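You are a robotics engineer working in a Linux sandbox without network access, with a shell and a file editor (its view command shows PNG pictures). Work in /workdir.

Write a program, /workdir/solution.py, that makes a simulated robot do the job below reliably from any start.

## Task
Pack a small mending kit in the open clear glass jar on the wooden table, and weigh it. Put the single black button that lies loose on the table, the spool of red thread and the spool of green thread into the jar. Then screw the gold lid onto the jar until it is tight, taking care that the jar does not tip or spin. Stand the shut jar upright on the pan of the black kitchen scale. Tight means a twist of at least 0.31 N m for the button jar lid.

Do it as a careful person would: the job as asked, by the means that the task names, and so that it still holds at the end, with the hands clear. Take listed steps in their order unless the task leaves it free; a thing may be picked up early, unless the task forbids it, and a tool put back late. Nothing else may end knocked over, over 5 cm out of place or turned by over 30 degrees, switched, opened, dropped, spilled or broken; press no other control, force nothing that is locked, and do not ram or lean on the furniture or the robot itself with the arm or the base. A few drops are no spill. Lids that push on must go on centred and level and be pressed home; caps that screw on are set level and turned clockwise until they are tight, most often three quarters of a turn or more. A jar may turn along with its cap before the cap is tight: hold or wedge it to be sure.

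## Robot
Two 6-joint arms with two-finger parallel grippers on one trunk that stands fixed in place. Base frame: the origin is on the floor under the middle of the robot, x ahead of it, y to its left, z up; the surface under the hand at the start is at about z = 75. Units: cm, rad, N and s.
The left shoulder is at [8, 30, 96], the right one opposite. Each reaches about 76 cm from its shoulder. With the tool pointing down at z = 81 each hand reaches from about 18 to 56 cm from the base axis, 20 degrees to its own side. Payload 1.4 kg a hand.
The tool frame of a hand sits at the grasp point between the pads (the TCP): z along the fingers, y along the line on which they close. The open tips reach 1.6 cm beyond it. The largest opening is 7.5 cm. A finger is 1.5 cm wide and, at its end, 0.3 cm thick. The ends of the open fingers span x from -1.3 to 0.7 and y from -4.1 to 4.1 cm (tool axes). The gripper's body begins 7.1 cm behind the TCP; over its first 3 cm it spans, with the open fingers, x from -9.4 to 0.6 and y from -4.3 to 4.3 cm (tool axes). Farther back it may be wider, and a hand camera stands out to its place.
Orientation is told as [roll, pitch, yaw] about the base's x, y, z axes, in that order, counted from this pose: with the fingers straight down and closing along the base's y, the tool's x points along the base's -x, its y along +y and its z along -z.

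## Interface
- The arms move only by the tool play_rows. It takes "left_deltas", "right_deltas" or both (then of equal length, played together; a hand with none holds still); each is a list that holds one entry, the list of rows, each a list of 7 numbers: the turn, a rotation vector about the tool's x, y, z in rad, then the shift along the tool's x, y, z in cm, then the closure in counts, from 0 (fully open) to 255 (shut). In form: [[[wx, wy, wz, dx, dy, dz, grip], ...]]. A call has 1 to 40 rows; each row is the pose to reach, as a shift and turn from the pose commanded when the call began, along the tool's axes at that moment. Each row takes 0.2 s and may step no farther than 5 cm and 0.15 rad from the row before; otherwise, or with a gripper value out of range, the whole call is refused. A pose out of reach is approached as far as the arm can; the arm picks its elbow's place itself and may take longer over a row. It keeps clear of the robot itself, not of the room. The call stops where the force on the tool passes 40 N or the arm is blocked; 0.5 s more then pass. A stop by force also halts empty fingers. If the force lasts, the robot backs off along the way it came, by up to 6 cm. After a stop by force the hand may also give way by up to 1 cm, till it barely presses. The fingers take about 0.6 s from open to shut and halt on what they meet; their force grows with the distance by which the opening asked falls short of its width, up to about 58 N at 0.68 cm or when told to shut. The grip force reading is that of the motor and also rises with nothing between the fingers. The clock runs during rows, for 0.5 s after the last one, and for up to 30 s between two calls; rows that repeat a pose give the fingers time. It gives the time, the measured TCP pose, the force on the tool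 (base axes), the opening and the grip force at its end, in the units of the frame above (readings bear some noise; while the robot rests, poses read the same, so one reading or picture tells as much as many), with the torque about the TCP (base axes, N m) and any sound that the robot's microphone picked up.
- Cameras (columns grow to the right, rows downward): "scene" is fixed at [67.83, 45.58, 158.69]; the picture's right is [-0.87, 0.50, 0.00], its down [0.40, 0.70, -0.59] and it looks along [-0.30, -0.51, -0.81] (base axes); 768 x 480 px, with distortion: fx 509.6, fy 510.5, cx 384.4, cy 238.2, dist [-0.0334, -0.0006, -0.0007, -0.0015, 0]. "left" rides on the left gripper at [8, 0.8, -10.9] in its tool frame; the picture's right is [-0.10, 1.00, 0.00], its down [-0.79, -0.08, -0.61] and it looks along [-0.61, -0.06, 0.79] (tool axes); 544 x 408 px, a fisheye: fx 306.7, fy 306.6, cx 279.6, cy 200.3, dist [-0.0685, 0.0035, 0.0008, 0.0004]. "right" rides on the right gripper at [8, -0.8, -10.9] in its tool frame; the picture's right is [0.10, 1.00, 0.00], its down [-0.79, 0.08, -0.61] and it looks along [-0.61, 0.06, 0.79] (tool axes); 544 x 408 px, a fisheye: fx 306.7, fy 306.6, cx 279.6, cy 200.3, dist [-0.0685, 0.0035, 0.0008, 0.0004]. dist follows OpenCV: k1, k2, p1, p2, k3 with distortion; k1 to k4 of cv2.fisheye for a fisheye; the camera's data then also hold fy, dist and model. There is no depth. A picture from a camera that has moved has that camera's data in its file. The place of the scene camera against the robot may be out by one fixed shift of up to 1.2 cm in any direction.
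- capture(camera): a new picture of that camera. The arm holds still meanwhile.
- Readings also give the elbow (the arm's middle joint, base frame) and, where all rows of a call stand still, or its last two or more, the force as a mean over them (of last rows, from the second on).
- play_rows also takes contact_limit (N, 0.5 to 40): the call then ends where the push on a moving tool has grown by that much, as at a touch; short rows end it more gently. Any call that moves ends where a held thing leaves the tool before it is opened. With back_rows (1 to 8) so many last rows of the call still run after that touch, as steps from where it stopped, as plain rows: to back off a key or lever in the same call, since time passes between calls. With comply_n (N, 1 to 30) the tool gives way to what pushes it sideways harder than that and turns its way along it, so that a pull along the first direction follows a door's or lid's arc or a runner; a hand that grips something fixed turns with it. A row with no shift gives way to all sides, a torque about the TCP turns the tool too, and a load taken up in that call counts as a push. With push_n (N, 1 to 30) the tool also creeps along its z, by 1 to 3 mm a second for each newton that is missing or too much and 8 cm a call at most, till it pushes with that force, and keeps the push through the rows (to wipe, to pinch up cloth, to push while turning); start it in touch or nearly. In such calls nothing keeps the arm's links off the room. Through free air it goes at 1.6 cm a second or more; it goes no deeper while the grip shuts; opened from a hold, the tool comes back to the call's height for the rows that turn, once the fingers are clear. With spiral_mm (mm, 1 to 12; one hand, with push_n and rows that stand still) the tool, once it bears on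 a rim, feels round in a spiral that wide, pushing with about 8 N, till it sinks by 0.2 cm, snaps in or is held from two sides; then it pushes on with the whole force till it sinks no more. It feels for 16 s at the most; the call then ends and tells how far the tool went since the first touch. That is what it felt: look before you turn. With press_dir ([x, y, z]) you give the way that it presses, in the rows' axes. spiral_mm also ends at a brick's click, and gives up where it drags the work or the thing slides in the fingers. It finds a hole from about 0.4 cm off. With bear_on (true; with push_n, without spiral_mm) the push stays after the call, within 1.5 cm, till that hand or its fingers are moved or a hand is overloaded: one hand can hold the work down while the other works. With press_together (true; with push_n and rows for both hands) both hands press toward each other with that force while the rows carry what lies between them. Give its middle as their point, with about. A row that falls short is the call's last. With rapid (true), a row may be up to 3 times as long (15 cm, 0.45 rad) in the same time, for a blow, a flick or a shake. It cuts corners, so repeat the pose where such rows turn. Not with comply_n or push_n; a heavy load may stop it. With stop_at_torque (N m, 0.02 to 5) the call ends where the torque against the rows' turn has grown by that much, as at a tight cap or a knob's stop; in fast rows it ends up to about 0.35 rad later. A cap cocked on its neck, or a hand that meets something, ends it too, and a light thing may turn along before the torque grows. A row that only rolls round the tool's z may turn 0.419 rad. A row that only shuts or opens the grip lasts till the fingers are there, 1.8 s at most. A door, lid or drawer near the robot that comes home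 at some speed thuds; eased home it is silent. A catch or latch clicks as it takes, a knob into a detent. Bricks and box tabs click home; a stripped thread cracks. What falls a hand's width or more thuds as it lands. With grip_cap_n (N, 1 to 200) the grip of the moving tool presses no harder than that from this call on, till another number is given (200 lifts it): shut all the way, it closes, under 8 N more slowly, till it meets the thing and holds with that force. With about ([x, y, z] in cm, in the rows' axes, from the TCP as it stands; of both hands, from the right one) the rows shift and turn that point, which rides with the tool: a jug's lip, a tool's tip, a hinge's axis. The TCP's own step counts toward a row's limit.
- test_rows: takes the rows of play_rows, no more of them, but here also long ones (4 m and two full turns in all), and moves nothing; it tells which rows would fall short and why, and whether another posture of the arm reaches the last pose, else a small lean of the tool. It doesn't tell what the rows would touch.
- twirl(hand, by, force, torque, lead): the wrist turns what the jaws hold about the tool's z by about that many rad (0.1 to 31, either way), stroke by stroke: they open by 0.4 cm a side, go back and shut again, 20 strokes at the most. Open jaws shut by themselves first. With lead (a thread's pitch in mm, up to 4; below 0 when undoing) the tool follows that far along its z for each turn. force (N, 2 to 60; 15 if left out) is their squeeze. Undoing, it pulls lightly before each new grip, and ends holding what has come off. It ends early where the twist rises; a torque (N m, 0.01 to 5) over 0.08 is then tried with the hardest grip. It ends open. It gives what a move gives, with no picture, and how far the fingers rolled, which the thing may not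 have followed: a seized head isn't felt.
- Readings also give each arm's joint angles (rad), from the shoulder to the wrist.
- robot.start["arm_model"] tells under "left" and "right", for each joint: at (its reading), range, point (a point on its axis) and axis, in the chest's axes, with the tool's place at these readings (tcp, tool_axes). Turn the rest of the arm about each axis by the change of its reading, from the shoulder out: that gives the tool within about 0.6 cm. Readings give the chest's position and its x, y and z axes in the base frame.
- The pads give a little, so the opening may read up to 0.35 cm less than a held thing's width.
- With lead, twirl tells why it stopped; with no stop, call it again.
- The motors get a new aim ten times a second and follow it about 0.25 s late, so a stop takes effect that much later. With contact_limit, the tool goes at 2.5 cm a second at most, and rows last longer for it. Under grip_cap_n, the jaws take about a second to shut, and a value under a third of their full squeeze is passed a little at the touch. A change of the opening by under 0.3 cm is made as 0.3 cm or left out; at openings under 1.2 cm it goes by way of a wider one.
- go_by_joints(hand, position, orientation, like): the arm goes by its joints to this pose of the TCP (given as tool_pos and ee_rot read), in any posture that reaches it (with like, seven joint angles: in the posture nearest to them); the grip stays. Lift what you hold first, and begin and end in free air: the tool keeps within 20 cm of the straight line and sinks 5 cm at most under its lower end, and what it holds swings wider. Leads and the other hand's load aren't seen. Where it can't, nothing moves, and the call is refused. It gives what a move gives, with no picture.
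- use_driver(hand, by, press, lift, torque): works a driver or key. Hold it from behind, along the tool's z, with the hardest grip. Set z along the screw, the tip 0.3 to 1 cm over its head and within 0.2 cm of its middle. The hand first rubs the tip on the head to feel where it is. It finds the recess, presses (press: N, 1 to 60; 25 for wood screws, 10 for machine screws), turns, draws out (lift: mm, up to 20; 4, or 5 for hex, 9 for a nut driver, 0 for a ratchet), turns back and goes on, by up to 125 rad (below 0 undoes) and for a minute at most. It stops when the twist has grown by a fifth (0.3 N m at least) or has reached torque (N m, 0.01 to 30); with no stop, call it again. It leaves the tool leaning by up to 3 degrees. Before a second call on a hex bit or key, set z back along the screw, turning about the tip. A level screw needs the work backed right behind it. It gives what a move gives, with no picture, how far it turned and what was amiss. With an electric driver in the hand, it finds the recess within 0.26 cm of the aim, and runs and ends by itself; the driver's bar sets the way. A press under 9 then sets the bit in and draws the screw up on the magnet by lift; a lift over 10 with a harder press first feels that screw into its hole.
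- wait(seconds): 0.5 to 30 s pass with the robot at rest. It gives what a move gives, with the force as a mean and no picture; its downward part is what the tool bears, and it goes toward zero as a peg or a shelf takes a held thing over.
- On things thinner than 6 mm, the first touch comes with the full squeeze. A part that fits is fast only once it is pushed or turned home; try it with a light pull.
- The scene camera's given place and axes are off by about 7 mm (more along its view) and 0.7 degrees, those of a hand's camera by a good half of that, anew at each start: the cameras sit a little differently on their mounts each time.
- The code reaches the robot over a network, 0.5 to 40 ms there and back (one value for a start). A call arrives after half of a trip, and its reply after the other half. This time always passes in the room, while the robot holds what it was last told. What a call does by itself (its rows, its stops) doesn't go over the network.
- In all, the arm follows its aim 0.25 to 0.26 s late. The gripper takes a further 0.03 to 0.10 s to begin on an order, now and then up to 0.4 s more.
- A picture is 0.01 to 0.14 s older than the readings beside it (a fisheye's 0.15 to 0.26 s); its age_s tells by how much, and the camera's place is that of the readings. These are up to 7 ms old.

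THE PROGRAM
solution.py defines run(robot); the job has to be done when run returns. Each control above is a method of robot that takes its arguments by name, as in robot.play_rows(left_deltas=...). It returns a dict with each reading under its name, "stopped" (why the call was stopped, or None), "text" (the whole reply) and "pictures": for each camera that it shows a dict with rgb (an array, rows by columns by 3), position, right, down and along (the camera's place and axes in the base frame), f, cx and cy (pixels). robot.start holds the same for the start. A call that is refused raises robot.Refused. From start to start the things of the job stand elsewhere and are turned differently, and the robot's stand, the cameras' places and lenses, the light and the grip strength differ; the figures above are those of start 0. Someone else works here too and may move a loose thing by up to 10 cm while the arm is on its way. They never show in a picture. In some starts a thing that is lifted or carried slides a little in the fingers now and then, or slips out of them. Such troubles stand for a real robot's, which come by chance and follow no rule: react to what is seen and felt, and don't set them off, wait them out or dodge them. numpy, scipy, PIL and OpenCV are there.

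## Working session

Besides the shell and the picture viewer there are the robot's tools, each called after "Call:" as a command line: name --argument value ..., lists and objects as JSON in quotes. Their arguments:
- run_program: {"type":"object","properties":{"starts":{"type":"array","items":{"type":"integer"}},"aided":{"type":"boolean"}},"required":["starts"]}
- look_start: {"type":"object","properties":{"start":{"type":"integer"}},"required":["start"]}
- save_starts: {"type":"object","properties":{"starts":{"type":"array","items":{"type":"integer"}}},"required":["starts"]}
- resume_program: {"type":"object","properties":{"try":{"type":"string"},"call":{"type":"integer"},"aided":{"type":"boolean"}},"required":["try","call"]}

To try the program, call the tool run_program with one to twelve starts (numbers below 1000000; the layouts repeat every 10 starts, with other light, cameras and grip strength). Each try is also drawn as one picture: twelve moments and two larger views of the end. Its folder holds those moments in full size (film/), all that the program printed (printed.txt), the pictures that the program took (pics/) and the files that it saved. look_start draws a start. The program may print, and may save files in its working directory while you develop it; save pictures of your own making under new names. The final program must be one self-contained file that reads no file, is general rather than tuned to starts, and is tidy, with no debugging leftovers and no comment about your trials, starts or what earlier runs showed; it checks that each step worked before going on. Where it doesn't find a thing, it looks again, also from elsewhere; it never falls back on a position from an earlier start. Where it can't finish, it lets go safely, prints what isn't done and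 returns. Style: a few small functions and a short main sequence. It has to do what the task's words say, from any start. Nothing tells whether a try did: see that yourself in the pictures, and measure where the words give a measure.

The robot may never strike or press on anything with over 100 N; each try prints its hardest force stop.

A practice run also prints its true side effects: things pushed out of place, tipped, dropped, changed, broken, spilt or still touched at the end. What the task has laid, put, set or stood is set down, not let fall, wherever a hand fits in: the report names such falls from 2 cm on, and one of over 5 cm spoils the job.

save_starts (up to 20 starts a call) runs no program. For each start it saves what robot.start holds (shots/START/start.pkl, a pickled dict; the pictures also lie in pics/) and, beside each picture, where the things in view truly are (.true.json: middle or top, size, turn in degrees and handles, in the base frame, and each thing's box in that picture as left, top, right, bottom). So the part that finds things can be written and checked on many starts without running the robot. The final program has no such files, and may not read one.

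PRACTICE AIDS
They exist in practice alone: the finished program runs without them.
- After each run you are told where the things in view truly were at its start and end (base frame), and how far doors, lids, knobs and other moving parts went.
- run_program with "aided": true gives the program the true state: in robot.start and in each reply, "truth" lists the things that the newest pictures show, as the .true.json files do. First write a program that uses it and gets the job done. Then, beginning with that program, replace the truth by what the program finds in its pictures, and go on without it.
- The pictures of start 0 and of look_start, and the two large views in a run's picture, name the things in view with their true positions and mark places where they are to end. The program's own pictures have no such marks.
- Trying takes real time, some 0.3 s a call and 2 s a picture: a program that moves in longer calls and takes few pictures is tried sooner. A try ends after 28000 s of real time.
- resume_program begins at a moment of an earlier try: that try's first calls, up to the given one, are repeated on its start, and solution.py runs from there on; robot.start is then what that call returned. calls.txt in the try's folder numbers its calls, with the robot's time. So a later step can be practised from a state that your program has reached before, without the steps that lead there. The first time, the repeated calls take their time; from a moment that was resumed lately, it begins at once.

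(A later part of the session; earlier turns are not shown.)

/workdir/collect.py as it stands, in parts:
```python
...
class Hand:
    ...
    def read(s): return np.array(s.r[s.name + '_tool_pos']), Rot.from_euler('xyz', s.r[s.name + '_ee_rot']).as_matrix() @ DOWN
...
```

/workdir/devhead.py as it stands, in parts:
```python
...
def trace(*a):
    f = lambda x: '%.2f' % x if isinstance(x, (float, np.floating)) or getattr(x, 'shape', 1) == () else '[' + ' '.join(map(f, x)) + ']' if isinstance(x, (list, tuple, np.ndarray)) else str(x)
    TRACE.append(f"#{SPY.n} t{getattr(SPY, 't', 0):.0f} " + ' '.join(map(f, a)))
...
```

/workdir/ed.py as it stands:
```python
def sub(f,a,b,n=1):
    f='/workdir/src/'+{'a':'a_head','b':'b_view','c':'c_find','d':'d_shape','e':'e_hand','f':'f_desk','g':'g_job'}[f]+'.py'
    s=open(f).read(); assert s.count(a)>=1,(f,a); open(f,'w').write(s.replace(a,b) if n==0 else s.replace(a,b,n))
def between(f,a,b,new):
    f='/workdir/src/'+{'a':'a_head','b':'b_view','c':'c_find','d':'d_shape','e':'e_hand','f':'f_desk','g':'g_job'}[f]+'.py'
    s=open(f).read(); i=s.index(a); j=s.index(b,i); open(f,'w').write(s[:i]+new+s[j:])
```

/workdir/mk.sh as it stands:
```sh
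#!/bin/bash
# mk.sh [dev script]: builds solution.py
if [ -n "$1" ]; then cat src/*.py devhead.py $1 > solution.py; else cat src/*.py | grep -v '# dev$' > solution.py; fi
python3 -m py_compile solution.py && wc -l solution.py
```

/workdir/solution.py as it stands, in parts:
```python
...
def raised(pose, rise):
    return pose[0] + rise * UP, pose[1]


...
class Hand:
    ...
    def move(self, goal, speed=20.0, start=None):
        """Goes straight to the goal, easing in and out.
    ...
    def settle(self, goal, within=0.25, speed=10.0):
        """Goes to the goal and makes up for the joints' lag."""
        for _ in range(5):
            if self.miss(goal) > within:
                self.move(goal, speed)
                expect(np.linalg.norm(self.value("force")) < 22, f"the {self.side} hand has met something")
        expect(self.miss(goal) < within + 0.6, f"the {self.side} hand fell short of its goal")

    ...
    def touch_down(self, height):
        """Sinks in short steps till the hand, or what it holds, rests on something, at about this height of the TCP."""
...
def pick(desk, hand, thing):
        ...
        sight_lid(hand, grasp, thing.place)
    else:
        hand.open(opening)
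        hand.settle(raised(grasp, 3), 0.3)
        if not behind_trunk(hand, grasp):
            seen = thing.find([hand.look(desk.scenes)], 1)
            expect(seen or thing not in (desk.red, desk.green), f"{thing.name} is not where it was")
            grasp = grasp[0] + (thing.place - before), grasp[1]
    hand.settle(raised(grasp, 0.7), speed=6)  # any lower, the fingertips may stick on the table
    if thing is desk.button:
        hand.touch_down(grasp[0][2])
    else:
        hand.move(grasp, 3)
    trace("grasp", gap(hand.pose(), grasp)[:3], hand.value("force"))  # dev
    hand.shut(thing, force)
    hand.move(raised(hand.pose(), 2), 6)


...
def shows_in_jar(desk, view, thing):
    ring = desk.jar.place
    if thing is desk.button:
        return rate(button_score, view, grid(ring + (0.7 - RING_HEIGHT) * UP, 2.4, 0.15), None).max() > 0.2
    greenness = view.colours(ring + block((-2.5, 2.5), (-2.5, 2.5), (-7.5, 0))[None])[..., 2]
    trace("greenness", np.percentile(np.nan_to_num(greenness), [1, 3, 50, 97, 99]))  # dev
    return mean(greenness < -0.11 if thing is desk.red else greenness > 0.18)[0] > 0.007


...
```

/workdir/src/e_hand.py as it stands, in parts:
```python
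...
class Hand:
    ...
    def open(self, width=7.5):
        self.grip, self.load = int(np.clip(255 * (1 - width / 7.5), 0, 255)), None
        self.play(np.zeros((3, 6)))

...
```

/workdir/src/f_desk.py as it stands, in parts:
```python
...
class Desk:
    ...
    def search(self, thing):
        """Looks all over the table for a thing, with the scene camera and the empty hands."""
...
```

Call:
run_program --starts '[322,400,411,422,433,444,455,466,477,488,499]' --aided false

```text
start 322: the program ran to its end; ended at 498 s after 361 calls; force stops 0; side effects: none; picture: runs/044_start322/film.png
truly, at the start (base frame, cm): button middle [22.4, -21.6, 75.2], turned 33.0 degrees; button jar middle [41.3, -12.4, 79.9], turned 83.0 degrees; thread spool middle [27.6, -9.9, 77.1], turned -178.0 degrees; thread spool middle [30.9, -25.8, 77.1], turned -11.0 degrees; kitchen scale pan top [64.8, 4.8, 76.8], turned -96.0 degrees; button middle [48.7, 24.0, 76.6], turned 116.0 degrees; button middle [49.3, 25.1, 76.2], turned 5.0 degrees; button middle [48.7, 24.0, 75.9], turned 180.0 degrees; button dish middle [50.0, 24.0, 77.1], turned -180.0 degrees; button middle [50.7, 25.1, 76.6], turned 79.0 degrees; button middle [49.3, 22.9, 76.2], turned -69.0 degrees; button middle [50.7, 22.9, 76.6], turned 42.0 degrees; button middle [51.3, 24.0, 76.2], turned -32.0 degrees; blank card middle [50.0, -38.0, 75.0], turned -102.0 degrees; blank card middle [51.2, -23.5, 75.0], turned -71.0 degrees; button jar lid middle [36.0, 10.0, 75.7], turned -180.0 degrees
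truly, at the end (base frame, cm): button middle [63.4, 6.4, 77.4], turned 133.0 degrees; button jar middle [64.6, 4.8, 81.7], turned 116.0 degrees; thread spool middle [65.1, 4.1, 79.3], turned -172.0 degrees; thread spool middle [64.7, 5.6, 83.6], turned 17.0 degrees; kitchen scale pan top [64.8, 4.8, 76.8], turned -96.0 degrees; blank card middle [50.0, -38.0, 75.0], turned -102.0 degrees; button middle [48.7, 24.0, 76.6], turned 116.0 degrees; button middle [49.3, 25.1, 76.2], turned 5.0 degrees; button middle [48.7, 24.0, 75.9], turned 180.0 degrees; glue stick middle [52.0, -50.0, 79.8], turned -180.0 degrees; button dish middle [50.0, 24.0, 77.1], turned -180.0 degrees; button middle [49.3, 22.9, 76.2], turned -69.0 degrees; button middle [50.7, 25.1, 76.6], turned 79.0 degrees; button middle [50.7, 22.9, 76.6], turned 42.0 degrees; button middle [51.3, 24.0, 76.2], turned -32.0 degrees; blank card middle [51.2, -23.5, 75.0], turned -71.0 degrees
truly, parts that move: kitchen scale tare button slides from 0 (shut) to 2 (open) mm: -0 at the start, -0 to -0 on the way, -0 at the end; label printer power button slides from 0 (shut) to 2 (open) mm: -0 at the start, -0 to -0 on the way, -0 at the end
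Setback: the fingers missed the button.
Setback: the button keeps moving.
The lid takes a twist of 0.52 N m after 268 degrees.
Setback: the jar is not on the pan.

start 400: the program ran to its end; ended at 396 s after 294 calls; force stops 0; side effects: none; picture: runs/044_start400/film.png
truly, at the start (base frame, cm): button middle [29.3, -6.5, 75.2], turned 44.0 degrees; button jar middle [43.1, 1.0, 79.9], turned -104.0 degrees; thread spool middle [47.7, -27.2, 77.1], turned 169.0 degrees; thread spool middle [38.0, -19.4, 77.1], turned -147.0 degrees; kitchen scale pan top [69.8, 4.8, 76.8], turned -96.0 degrees; button middle [53.7, 24.0, 76.6], turned 116.0 degrees; button middle [54.3, 25.1, 76.2], turned 5.0 degrees; button middle [53.7, 24.0, 75.9], turned 180.0 degrees; button dish middle [55.0, 24.0, 77.1], turned -180.0 degrees; button middle [54.3, 22.9, 76.2], turned -69.0 degrees; button middle [55.7, 25.1, 76.6], turned 79.0 degrees; button middle [55.7, 22.9, 76.6], turned 42.0 degrees; button middle [56.3, 24.0, 76.2], turned -32.0 degrees; blank card middle [55.0, -38.0, 75.0], turned -102.0 degrees; blank card middle [56.2, -23.5, 75.0], turned -71.0 degrees; button jar lid middle [41.0, 10.0, 75.7], turned -180.0 degrees
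truly, at the end (base frame, cm): button middle [69.5, 4.3, 77.4], turned 65.0 degrees; button jar middle [69.7, 4.8, 81.7], turned -84.0 degrees; thread spool middle [69.0, 3.1, 79.7], turned -140.0 degrees; thread spool middle [69.9, 5.2, 83.8], turned -107.0 degrees; kitchen scale pan top [69.8, 4.8, 76.8], turned -96.0 degrees; button middle [53.7, 24.0, 76.6], turned 116.0 degrees; button middle [54.3, 25.1, 76.2], turned 5.0 degrees; blank card middle [55.0, -38.0, 75.0], turned -102.0 degrees; button dish middle [55.0, 24.0, 77.1], turned -180.0 degrees; button middle [54.3, 22.9, 76.2], turned -69.0 degrees; button middle [55.7, 25.1, 76.6], turned 79.0 degrees; glue stick middle [57.0, -50.0, 79.8], turned -180.0 degrees; button middle [55.7, 22.9, 76.6], turned 42.0 degrees; button middle [56.3, 24.0, 76.2], turned -32.0 degrees; blank card middle [56.2, -23.5, 75.0], turned -71.0 degrees; plotter pen middle [56.7, -56.4, 75.8], turned -103.0 degrees
truly, parts that move: kitchen scale tare button slides from 0 (shut) to 2 (open) mm: -0 at the start, -0 to -0 on the way, -0 at the end; label printer power button slides from 0 (shut) to 2 (open) mm: -0 at the start, -0 to -0 on the way, -0 at the end
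The lid takes a twist of 0.50 N m after 268 degrees.

start 411: the program ran to its end; ended at 462 s after 335 calls; force stops 0; side effects: none; picture: runs/044_start411/film.png
truly, at the start (base frame, cm): button middle [28.6, -16.9, 75.2], turned 157.0 degrees; button jar middle [40.7, 0.9, 79.9], turned 133.0 degrees; thread spool middle [47.1, -18.0, 77.1], turned 128.0 degrees; thread spool middle [29.6, -23.9, 77.1], turned 110.0 degrees; kitchen scale pan top [69.8, 14.8, 76.8], turned -96.0 degrees; button jar lid middle [41.0, 20.0, 75.7], turned -180.0 degrees; button middle [53.7, 34.0, 76.6], turned 116.0 degrees; button middle [53.7, 34.0, 75.9], turned 180.0 degrees; button middle [54.3, 32.9, 76.2], turned -69.0 degrees; button dish middle [55.0, 34.0, 77.1], turned -180.0 degrees; button middle [54.3, 35.1, 76.2], turned 5.0 degrees; button middle [55.7, 32.9, 76.6], turned 42.0 degrees; blank card middle [55.0, -28.0, 75.0], turned -102.0 degrees; button middle [55.7, 35.1, 76.6], turned 79.0 degrees; button middle [56.3, 34.0, 76.2], turned -32.0 degrees; glue stick middle [57.0, -40.0, 79.8], turned -180.0 degrees
truly, at the end (base frame, cm): button middle [70.5, 12.6, 77.4], turned 148.0 degrees; button jar middle [70.3, 13.4, 81.7], turned 152.0 degrees; thread spool middle [70.0, 14.8, 79.5], turned -174.0 degrees; thread spool middle [70.3, 13.0, 83.8], turned 175.0 degrees; kitchen scale pan top [69.8, 14.8, 76.8], turned -96.0 degrees; button middle [53.7, 34.0, 76.6], turned 116.0 degrees; glue stick middle [57.0, -40.0, 79.8], turned -180.0 degrees; button dish middle [55.0, 34.0, 77.1], turned -180.0 degrees; button middle [55.7, 35.1, 76.6], turned 79.0 degrees; button middle [55.7, 32.9, 76.6], turned 42.0 degrees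; blank card middle [55.0, -28.0, 75.0], turned -102.0 degrees; plotter pen middle [56.7, -46.4, 75.8], turned -103.0 degrees; plotter pen middle [57.9, -54.6, 75.8], turned 96.0 degrees; blank card middle [56.2, -13.5, 75.0], turned -71.0 degrees
truly, parts that move: kitchen scale tare button slides from 0 (shut) to 2 (open) mm: -0 at the start, -0 to -0 on the way, -0 at the end; label printer power button slides from 0 (shut) to 2 (open) mm: -0 at the start, -0 to -0 on the way, -0 at the end
The lid takes a twist of 0.60 N m after 272 degrees.
Setback: the left hand stopped (stopped in row 7 (left hand): the held thing left the tool; the commanded pose is now the measured one).

start 422: the program ran to its end; ended at 411 s after 307 calls; force stops 0; side effects: none; picture: runs/044_start422/film.png
truly, at the start (base frame, cm): button middle [22.4, -21.6, 75.2], turned 33.0 degrees; button jar middle [41.3, -12.4, 79.9], turned 83.0 degrees; thread spool middle [27.6, -9.9, 77.1], turned -178.0 degrees; thread spool middle [30.9, -25.8, 77.1], turned -11.0 degrees; kitchen scale pan top [64.8, 4.8, 76.8], turned -96.0 degrees; button middle [48.7, 24.0, 76.6], turned 116.0 degrees; button middle [49.3, 25.1, 76.2], turned 5.0 degrees; button middle [48.7, 24.0, 75.9], turned 180.0 degrees; button dish middle [50.0, 24.0, 77.1], turned -180.0 degrees; button middle [50.7, 25.1, 76.6], turned 79.0 degrees; button middle [49.3, 22.9, 76.2], turned -69.0 degrees; button middle [50.7, 25.1, 75.9], turned -106.0 degrees; button middle [50.7, 22.9, 76.6], turned 42.0 degrees; button middle [51.3, 24.0, 76.2], turned -32.0 degrees; blank card middle [50.0, -38.0, 75.0], turned -102.0 degrees; blank card middle [51.2, -23.5, 75.0], turned -71.0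 degrees
truly, at the end (base frame, cm): button middle [64.0, 3.3, 77.4], turned 78.0 degrees; button jar middle [65.1, 4.4, 81.7], turned 115.0 degrees; thread spool middle [65.9, 6.0, 79.3], turned -118.0 degrees; thread spool middle [64.8, 4.0, 83.4], turned 44.0 degrees; kitchen scale pan top [64.8, 4.8, 76.8], turned -96.0 degrees; button middle [48.7, 24.0, 76.6], turned 116.0 degrees; blank card middle [50.0, -38.0, 75.0], turned -102.0 degrees; button middle [49.3, 25.1, 76.2], turned 5.0 degrees; button dish middle [50.0, 24.0, 77.1], turned -180.0 degrees; button middle [50.7, 25.1, 76.6], turned 79.0 degrees; button middle [49.3, 22.9, 76.2], turned -69.0 degrees; glue stick middle [52.0, -50.0, 79.8], turned -180.0 degrees; button middle [50.7, 25.1, 75.9], turned -106.0 degrees; button middle [50.7, 22.9, 76.6], turned 42.0 degrees; button middle [51.3, 24.0, 76.2], turned -32.0 degrees; blank card middle [51.2, -23.5, 75.0], turned -71.0 degrees
truly, parts that move: kitchen scale tare button slides from 0 (shut) to 2 (open) mm: -0 at the start, -0 to -0 on the way, -0 at the end; label printer power button slides from 0 (shut) to 2 (open) mm: -0 at the start, -0 to -0 on the way, -0 at the end
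Setback: the spool of red thread is not where it was.
Setback: the spool of red thread keeps moving.
The lid takes a twist of 0.56 N m after 272 degrees.

start 433: the program ran to its end; ended at 392 s after 292 calls; force stops 0; side effects: none; picture: runs/044_start433/film.png
truly, at the start (base frame, cm): button middle [19.1, -1.9, 75.2], turned -65.0 degrees; button jar middle [37.2, 3.3, 79.9], turned -161.0 degrees; thread spool middle [35.5, -12.1, 77.1], turned -161.0 degrees; thread spool middle [35.0, -27.3, 77.1], turned -86.0 degrees; kitchen scale pan top [64.8, 14.8, 76.8], turned -96.0 degrees; button middle [48.7, 34.0, 76.6], turned 116.0 degrees; button middle [49.3, 32.9, 76.2], turned -69.0 degrees; button jar lid middle [36.0, 20.0, 75.7], turned -180.0 degrees; button middle [48.7, 34.0, 75.9], turned 180.0 degrees; button dish middle [50.0, 34.0, 77.1], turned -180.0 degrees; blank card middle [50.0, -28.0, 75.0], turned -102.0 degrees; button middle [49.3, 35.1, 76.2], turned 5.0 degrees; button middle [50.7, 32.9, 76.6], turned 42.0 degrees; button middle [50.7, 35.1, 76.6], turned 79.0 degrees; glue stick middle [52.0, -40.0, 79.8], turned -180.0 degrees; button middle [51.3, 34.0, 76.2], turned -32.0 degrees
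truly, at the end (base frame, cm): button middle [65.2, 13.0, 77.4], turned -158.0 degrees; button jar middle [64.6, 14.5, 81.7], turned -146.0 degrees; thread spool middle [64.7, 13.5, 78.6], turned -81.0 degrees; thread spool middle [64.5, 15.5, 80.9], turned -26.0 degrees; kitchen scale pan top [64.8, 14.8, 76.8], turned -96.0 degrees; button middle [48.7, 34.0, 76.6], turned 116.0 degrees; button middle [49.3, 35.1, 76.2], turned 5.0 degrees; button middle [49.3, 32.9, 76.2], turned -69.0 degrees; button dish middle [50.0, 34.0, 77.1], turned -180.0 degrees; glue stick middle [52.0, -40.0, 79.8], turned -180.0 degrees; button middle [50.7, 35.1, 76.6], turned 79.0 degrees; button middle [50.7, 32.9, 76.6], turned 42.0 degrees; button middle [51.3, 34.0, 76.2], turned -32.0 degrees; blank card middle [50.0, -28.0, 75.0], turned -102.0 degrees; plotter pen middle [51.7, -46.4, 75.8], turned -103.0 degrees; plotter pen middle [52.9, -54.6, 75.8], turned 96.0 degrees
truly, parts that move: kitchen scale tare button slides from 0 (shut) to 2 (open) mm: -0 at the start, -0 to -0 on the way, -0 at the end; label printer power button slides from 0 (shut) to 2 (open) mm: -0 at the start, -0 to -0 on the way, -0 at the end
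The lid takes a twist of 0.51 N m after 272 degrees.

start 444: the program ran to its end; ended at 395 s after 288 calls; force stops 0; side effects: none; picture: runs/044_start444/film.png
truly, at the start (base frame, cm): button middle [37.1, -3.4, 75.2], turned -117.0 degrees; button jar middle [40.3, -10.2, 79.9], turned 172.0 degrees; thread spool middle [37.5, -20.5, 77.1], turned 94.0 degrees; thread spool middle [47.5, -20.5, 77.1], turned -18.0 degrees; kitchen scale pan top [69.8, 9.8, 76.8], turned -96.0 degrees; button middle [53.7, 29.0, 76.6], turned 116.0 degrees; button middle [53.7, 29.0, 75.9], turned 180.0 degrees; button middle [54.3, 30.1, 76.2], turned 5.0 degrees; button middle [54.3, 27.9, 76.2], turned -69.0 degrees; button dish middle [55.0, 29.0, 77.1], turned -180.0 degrees; button jar lid middle [41.0, 15.0, 75.7], turned -180.0 degrees; button middle [55.7, 30.1, 76.6], turned 79.0 degrees; button middle [55.7, 27.9, 76.6], turned 42.0 degrees; blank card middle [55.0, -33.0, 75.0], turned -102.0 degrees; button middle [56.3, 29.0, 76.2], turned -32.0 degrees; blank card middle [56.2, -18.5, 75.0], turned -71.0 degrees
truly, at the end (base frame, cm): button middle [69.5, 9.8, 77.4], turned -142.0 degrees; button jar middle [69.5, 9.9, 81.7], turned -152.0 degrees; thread spool middle [69.5, 8.8, 78.6], turned 83.0 degrees; thread spool middle [69.6, 10.8, 80.9], turned 33.0 degrees; kitchen scale pan top [69.8, 9.8, 76.8], turned -96.0 degrees; button middle [53.7, 29.0, 76.6], turned 116.0 degrees; button middle [54.3, 30.1, 76.2], turned 5.0 degrees; button dish middle [55.0, 29.0, 77.1], turned -180.0 degrees; button middle [54.3, 27.9, 76.2], turned -69.0 degrees; glue stick middle [57.0, -45.0, 79.8], turned -180.0 degrees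; button middle [55.7, 30.1, 76.6], turned 79.0 degrees; button middle [55.7, 27.9, 76.6], turned 42.0 degrees; blank card middle [55.0, -33.0, 75.0], turned -102.0 degrees; button middle [56.3, 29.0, 76.2], turned -32.0 degrees; plotter pen middle [56.7, -51.4, 75.8], turned -103.0 degrees; blank card middle [56.2, -18.5, 75.0], turned -71.0 degrees
truly, parts that move: kitchen scale tare button slides from 0 (shut) to 2 (open) mm: -0 at the start, -0 to -0 on the way, -0 at the end; label printer power button slides from 0 (shut) to 2 (open) mm: -0 at the start, -0 to -0 on the way, -0 at the end
The lid takes a twist of 0.55 N m after 272 degrees.

start 455: the program ran to its end; ended at 391 s after 290 calls; force stops 0; side effects: none; picture: runs/044_start455/film.png
truly, at the start (base frame, cm): button middle [33.3, -20.7, 75.2], turned 94.0 degrees; button jar middle [35.5, -8.7, 79.9], turned 22.0 degrees; thread spool middle [49.5, -30.0, 77.1], turned -13.0 degrees; thread spool middle [31.6, -28.4, 77.1], turned -12.0 degrees; kitchen scale pan top [74.8, 4.8, 76.8], turned -96.0 degrees; button middle [58.7, 24.0, 76.6], turned 116.0 degrees; button middle [59.3, 25.1, 76.2], turned 5.0 degrees; button dish middle [60.0, 24.0, 77.1], turned -180.0 degrees; button jar lid middle [46.0, 10.0, 75.7], turned -180.0 degrees; button middle [59.3, 22.9, 76.2], turned -69.0 degrees; button middle [60.7, 25.1, 76.6], turned 79.0 degrees; blank card middle [60.0, -38.0, 75.0], turned -102.0 degrees; button middle [60.7, 25.1, 75.9], turned -106.0 degrees; button middle [60.7, 22.9, 76.6], turned 42.0 degrees; blank card middle [61.2, -23.5, 75.0], turned -71.0 degrees; button middle [61.3, 24.0, 76.2], turned -32.0 degrees
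truly, at the end (base frame, cm): button middle [71.3, 4.9, 77.4], turned 136.0 degrees; button jar middle [72.8, 6.3, 81.7], turned 48.0 degrees; thread spool middle [72.7, 6.3, 79.5], turned 43.0 degrees; thread spool middle [73.2, 6.8, 83.8], turned 35.0 degrees; kitchen scale pan top [74.8, 4.8, 76.8], turned -96.0 degrees; button middle [58.7, 24.0, 76.6], turned 116.0 degrees; button middle [59.3, 25.1, 76.2], turned 5.0 degrees; blank card middle [60.0, -38.0, 75.0], turned -102.0 degrees; button dish middle [60.0, 24.0, 77.1], turned -180.0 degrees; button middle [59.3, 22.9, 76.2], turned -69.0 degrees; button middle [60.7, 25.1, 76.6], turned 79.0 degrees; button middle [60.7, 25.1, 75.9], turned -106.0 degrees; button middle [60.7, 22.9, 76.6], turned 42.0 degrees; glue stick middle [62.0, -50.0, 79.8], turned -180.0 degrees; button middle [61.3, 24.0, 76.2], turned -32.0 degrees
truly, parts that move: kitchen scale tare button slides from 0 (shut) to 2 (open) mm: -0 at the start, -0 to -0 on the way, -0 at the end
The lid takes a twist of 0.53 N m after 272 degrees.

start 466: the program ran to its end; ended at 398 s after 298 calls; force stops 0; side effects: none; picture: runs/044_start466/film.png
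truly, at the start (base frame, cm): button middle [31.7, -18.6, 75.2], turned -17.0 degrees; button jar middle [37.0, 4.4, 79.9], turned 114.0 degrees; thread spool middle [33.1, -7.2, 77.1], turned 119.0 degrees; thread spool middle [43.6, -24.5, 77.1], turned -92.0 degrees; kitchen scale pan top [69.8, 14.8, 76.8], turned -96.0 degrees; button jar lid middle [41.0, 20.0, 75.7], turned -180.0 degrees; button middle [53.7, 34.0, 76.6], turned 116.0 degrees; button middle [53.7, 34.0, 75.9], turned 180.0 degrees; button middle [54.3, 32.9, 76.2], turned -69.0 degrees; button dish middle [55.0, 34.0, 77.1], turned -180.0 degrees; button middle [54.3, 35.1, 76.2], turned 5.0 degrees; button middle [55.7, 32.9, 76.6], turned 42.0 degrees; blank card middle [55.0, -28.0, 75.0], turned -102.0 degrees; button middle [55.7, 35.1, 76.6], turned 79.0 degrees; button middle [56.3, 34.0, 76.2], turned -32.0 degrees; glue stick middle [57.0, -40.0, 79.8], turned -180.0 degrees
truly, at the end (base frame, cm): button middle [71.4, 14.6, 77.4], turned 27.0 degrees; button jar middle [70.5, 14.6, 81.7], turned 134.0 degrees; thread spool middle [71.5, 14.5, 78.6], turned 179.0 degrees; thread spool middle [68.8, 15.2, 79.3], turned 27.0 degrees; kitchen scale pan top [69.8, 14.8, 76.8], turned -96.0 degrees; button middle [53.7, 34.0, 76.6], turned 116.0 degrees; button middle [54.3, 32.9, 76.2], turned -69.0 degrees; button dish middle [55.0, 34.0, 77.1], turned -180.0 degrees; button middle [55.7, 35.1, 76.6], turned 79.0 degrees; button middle [55.7, 32.9, 76.6], turned 42.0 degrees; glue stick middle [57.0, -40.0, 79.8], turned -180.0 degrees; button middle [56.3, 34.0, 76.2], turned -32.0 degrees; blank card middle [55.0, -28.0, 75.0], turned -102.0 degrees; plotter pen middle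 [56.7, -46.4, 75.8], turned -103.0 degrees; plotter pen middle [57.9, -54.6, 75.8], turned 96.0 degrees
truly, parts that move: kitchen scale tare button slides from 0 (shut) to 2 (open) mm: -0 at the start, -0 to -0 on the way, -0 at the end; label printer power button slides from 0 (shut) to 2 (open) mm: -0 at the start, -0 to -0 on the way, -0 at the end
The lid takes a twist of 0.47 N m after 268 degrees.

start 477: the program ran to its end; ended at 434 s after 315 calls; force stops 0; side effects: none; picture: runs/044_start477/film.png
truly, at the start (base frame, cm): button middle [37.6, -11.6, 75.2], turned 77.0 degrees; button jar middle [37.8, -3.5, 79.9], turned -36.0 degrees; thread spool middle [47.6, -23.9, 77.1], turned 75.0 degrees; thread spool middle [40.9, -33.7, 77.1], turned 75.0 degrees; kitchen scale pan top [74.8, 4.8, 76.8], turned -96.0 degrees; button middle [58.7, 24.0, 76.6], turned 116.0 degrees; button middle [59.3, 25.1, 76.2], turned 5.0 degrees; button dish middle [60.0, 24.0, 77.1], turned -180.0 degrees; button middle [59.3, 22.9, 76.2], turned -69.0 degrees; button jar lid middle [46.0, 10.0, 75.7], turned -180.0 degrees; button middle [60.7, 25.1, 76.6], turned 79.0 degrees; button middle [60.7, 25.1, 75.9], turned -106.0 degrees; button middle [60.7, 22.9, 76.6], turned 42.0 degrees; blank card middle [60.0, -38.0, 75.0], turned -102.0 degrees; button middle [61.3, 24.0, 76.2], turned -32.0 degrees; blank card middle [61.2, -23.5, 75.0], turned -71.0 degrees
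truly, at the end (base frame, cm): button middle [71.0, 3.8, 77.4], turned -165.0 degrees; button jar middle [71.8, 5.8, 81.7], turned -11.0 degrees; thread spool middle [71.2, 5.8, 79.6], turned 70.0 degrees; thread spool middle [71.8, 6.4, 83.8], turned 128.0 degrees; kitchen scale pan top [74.8, 4.8, 76.8], turned -96.0 degrees; button middle [58.7, 24.0, 76.6], turned 116.0 degrees; blank card middle [60.0, -38.0, 75.0], turned -102.0 degrees; button middle [59.3, 25.1, 76.2], turned 5.0 degrees
truly, parts that move: kitchen scale tare button slides from 0 (shut) to 2 (open) mm: -0 at the start, -0 to -0 on the way, -0 at the end; label printer power button slides from 0 (shut) to 2 (open) mm: -0 at the start, -0 to -0 on the way, -0 at the end
Setback: the lid does not go onto the neck.
The lid takes a twist of 0.48 N m after 268 degrees.

start 488: the program ran to its end; ended at 572 s after 403 calls; force stops 0; side effects: none; picture: runs/044_start488/film.png
truly, at the start (base frame, cm): button middle [22.0, 7.5, 75.2], turned 132.0 degrees; button jar middle [35.1, 6.7, 79.9], turned -80.0 degrees; thread spool middle [31.7, -23.3, 77.1], turned -35.0 degrees; thread spool middle [22.4, -17.2, 77.1], turned -28.0 degrees; kitchen scale pan top [64.8, 14.8, 76.8], turned -96.0 degrees; button middle [48.7, 34.0, 76.6], turned 116.0 degrees; button middle [49.3, 32.9, 76.2], turned -69.0 degrees; button middle [48.7, 34.0, 75.9], turned 180.0 degrees; button jar lid middle [36.0, 20.0, 75.7], turned -180.0 degrees; button dish middle [50.0, 34.0, 77.1], turned -180.0 degrees; button middle [49.3, 35.1, 76.2], turned 5.0 degrees; button middle [50.7, 32.9, 76.6], turned 42.0 degrees; blank card middle [50.0, -28.0, 75.0], turned -102.0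 degrees; button middle [50.7, 35.1, 76.6], turned 79.0 degrees; button middle [51.3, 34.0, 76.2], turned -32.0 degrees; glue stick middle [52.0, -40.0, 79.8], turned -180.0 degrees
truly, at the end (base frame, cm): button middle [63.9, 15.9, 77.4], turned -139.0 degrees; button jar middle [65.1, 14.3, 81.7], turned -57.0 degrees; thread spool middle [63.6, 13.4, 79.3], turned 12.0 degrees; thread spool middle [65.7, 14.3, 83.4], turned -32.0 degrees; kitchen scale pan top [64.8, 14.8, 76.8], turned -96.0 degrees; glue stick middle [52.0, -40.0, 79.8], turned -180.0 degrees; button middle [48.7, 34.0, 76.6], turned 116.0 degrees; button middle [49.3, 35.1, 76.2], turned 5.0 degrees; button dish middle [50.0, 34.0, 77.1], turned -180.0 degrees; button middle [49.3, 32.9, 76.2], turned -69.0 degrees; button middle [50.7, 35.1, 76.6], turned 79.0 degrees; button middle [50.7, 32.9, 76.6], turned 42.0 degrees; blank card middle [50.0, -28.0, 75.0], turned -102.0 degrees; button middle [51.3, 34.0, 76.2], turned -32.0 degrees; plotter pen middle [51.7, -46.4, 75.8], turned -103.0 degrees; plotter pen middle [52.9, -54.6, 75.8], turned 96.0 degrees
truly, parts that move: kitchen scale tare button slides from 0 (shut) to 2 (open) mm: -0 at the start, -0 to -0 on the way, -0 at the end; label printer power button slides from 0 (shut) to 2 (open) mm: -0 at the start, -0 to -0 on the way, -0 at the end
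The lid takes a twist of 0.51 N m after 268 degrees.
Setback: the left hand stopped (stopped in row 5 (left hand): the held thing left the tool; the commanded pose is now the measured one).
Setback: the left hand stopped (stopped in row 7 (left hand): the held thing left the tool; the commanded pose is now the measured one).

start 499: the program ran to its end; ended at 414 s after 322 calls; force stops 0; side effects: none; picture: runs/044_start499/film.png
truly, at the start (base frame, cm): button middle [28.3, 1.9, 75.2], turned -17.0 degrees; button jar middle [47.1, -2.9, 79.9], turned 115.0 degrees; thread spool middle [35.5, -20.1, 77.1], turned 89.0 degrees; thread spool middle [23.1, -26.9, 77.1], turned 86.0 degrees; kitchen scale pan top [69.8, 9.8, 76.8], turned -96.0 degrees; button middle [53.7, 29.0, 76.6], turned 116.0 degrees; button middle [53.7, 29.0, 75.9], turned 180.0 degrees; button middle [54.3, 30.1, 76.2], turned 5.0 degrees; button middle [54.3, 27.9, 76.2], turned -69.0 degrees; button dish middle [55.0, 29.0, 77.1], turned -180.0 degrees; button jar lid middle [41.0, 15.0, 75.7], turned -180.0 degrees; button middle [55.7, 30.1, 76.6], turned 79.0 degrees; button middle [55.7, 27.9, 76.6], turned 42.0 degrees; button middle [55.7, 30.1, 75.9], turned -106.0 degrees; blank card middle [55.0, -33.0, 75.0], turned -102.0 degrees; button middle [56.3, 29.0, 76.2], turned -32.0 degrees
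truly, at the end (base frame, cm): button middle [68.1, 10.6, 77.4], turned 165.0 degrees; button jar middle [69.7, 9.8, 81.7], turned 148.0 degrees; thread spool middle [69.5, 10.1, 79.7], turned 120.0 degrees; thread spool middle [70.2, 10.0, 84.0], turned 161.0 degrees; kitchen scale pan top [69.8, 9.8, 76.8], turned -96.0 degrees; button middle [53.7, 29.0, 76.6], turned 116.0 degrees; button middle [54.3, 30.1, 76.2], turned 5.0 degrees; button dish middle [55.0, 29.0, 77.1], turned -180.0 degrees; button middle [54.3, 27.9, 76.2], turned -69.0 degrees; button middle [55.7, 30.1, 76.6], turned 79.0 degrees; blank card middle [55.0, -33.0, 75.0], turned -102.0 degrees; glue stick middle [57.0, -45.0, 79.8], turned -180.0 degrees; button middle [55.7, 30.1, 75.9], turned -106.0 degrees; button middle [55.7, 27.9, 76.6], turned 42.0 degrees; button middle [56.3, 29.0, 76.2], turned -32.0 degrees; plotter pen middle [56.7, -51.4, 75.8], turned -103.0 degrees
truly, parts that move: kitchen scale tare button slides from 0 (shut) to 2 (open) mm: -0 at the start, -0 to -0 on the way, -0 at the end; label printer power button slides from 0 (shut) to 2 (open) mm: -0 at the start, -0 to -0 on the way, -0 at the end
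The lid takes a twist of 0.45 N m after 268 degrees.
```

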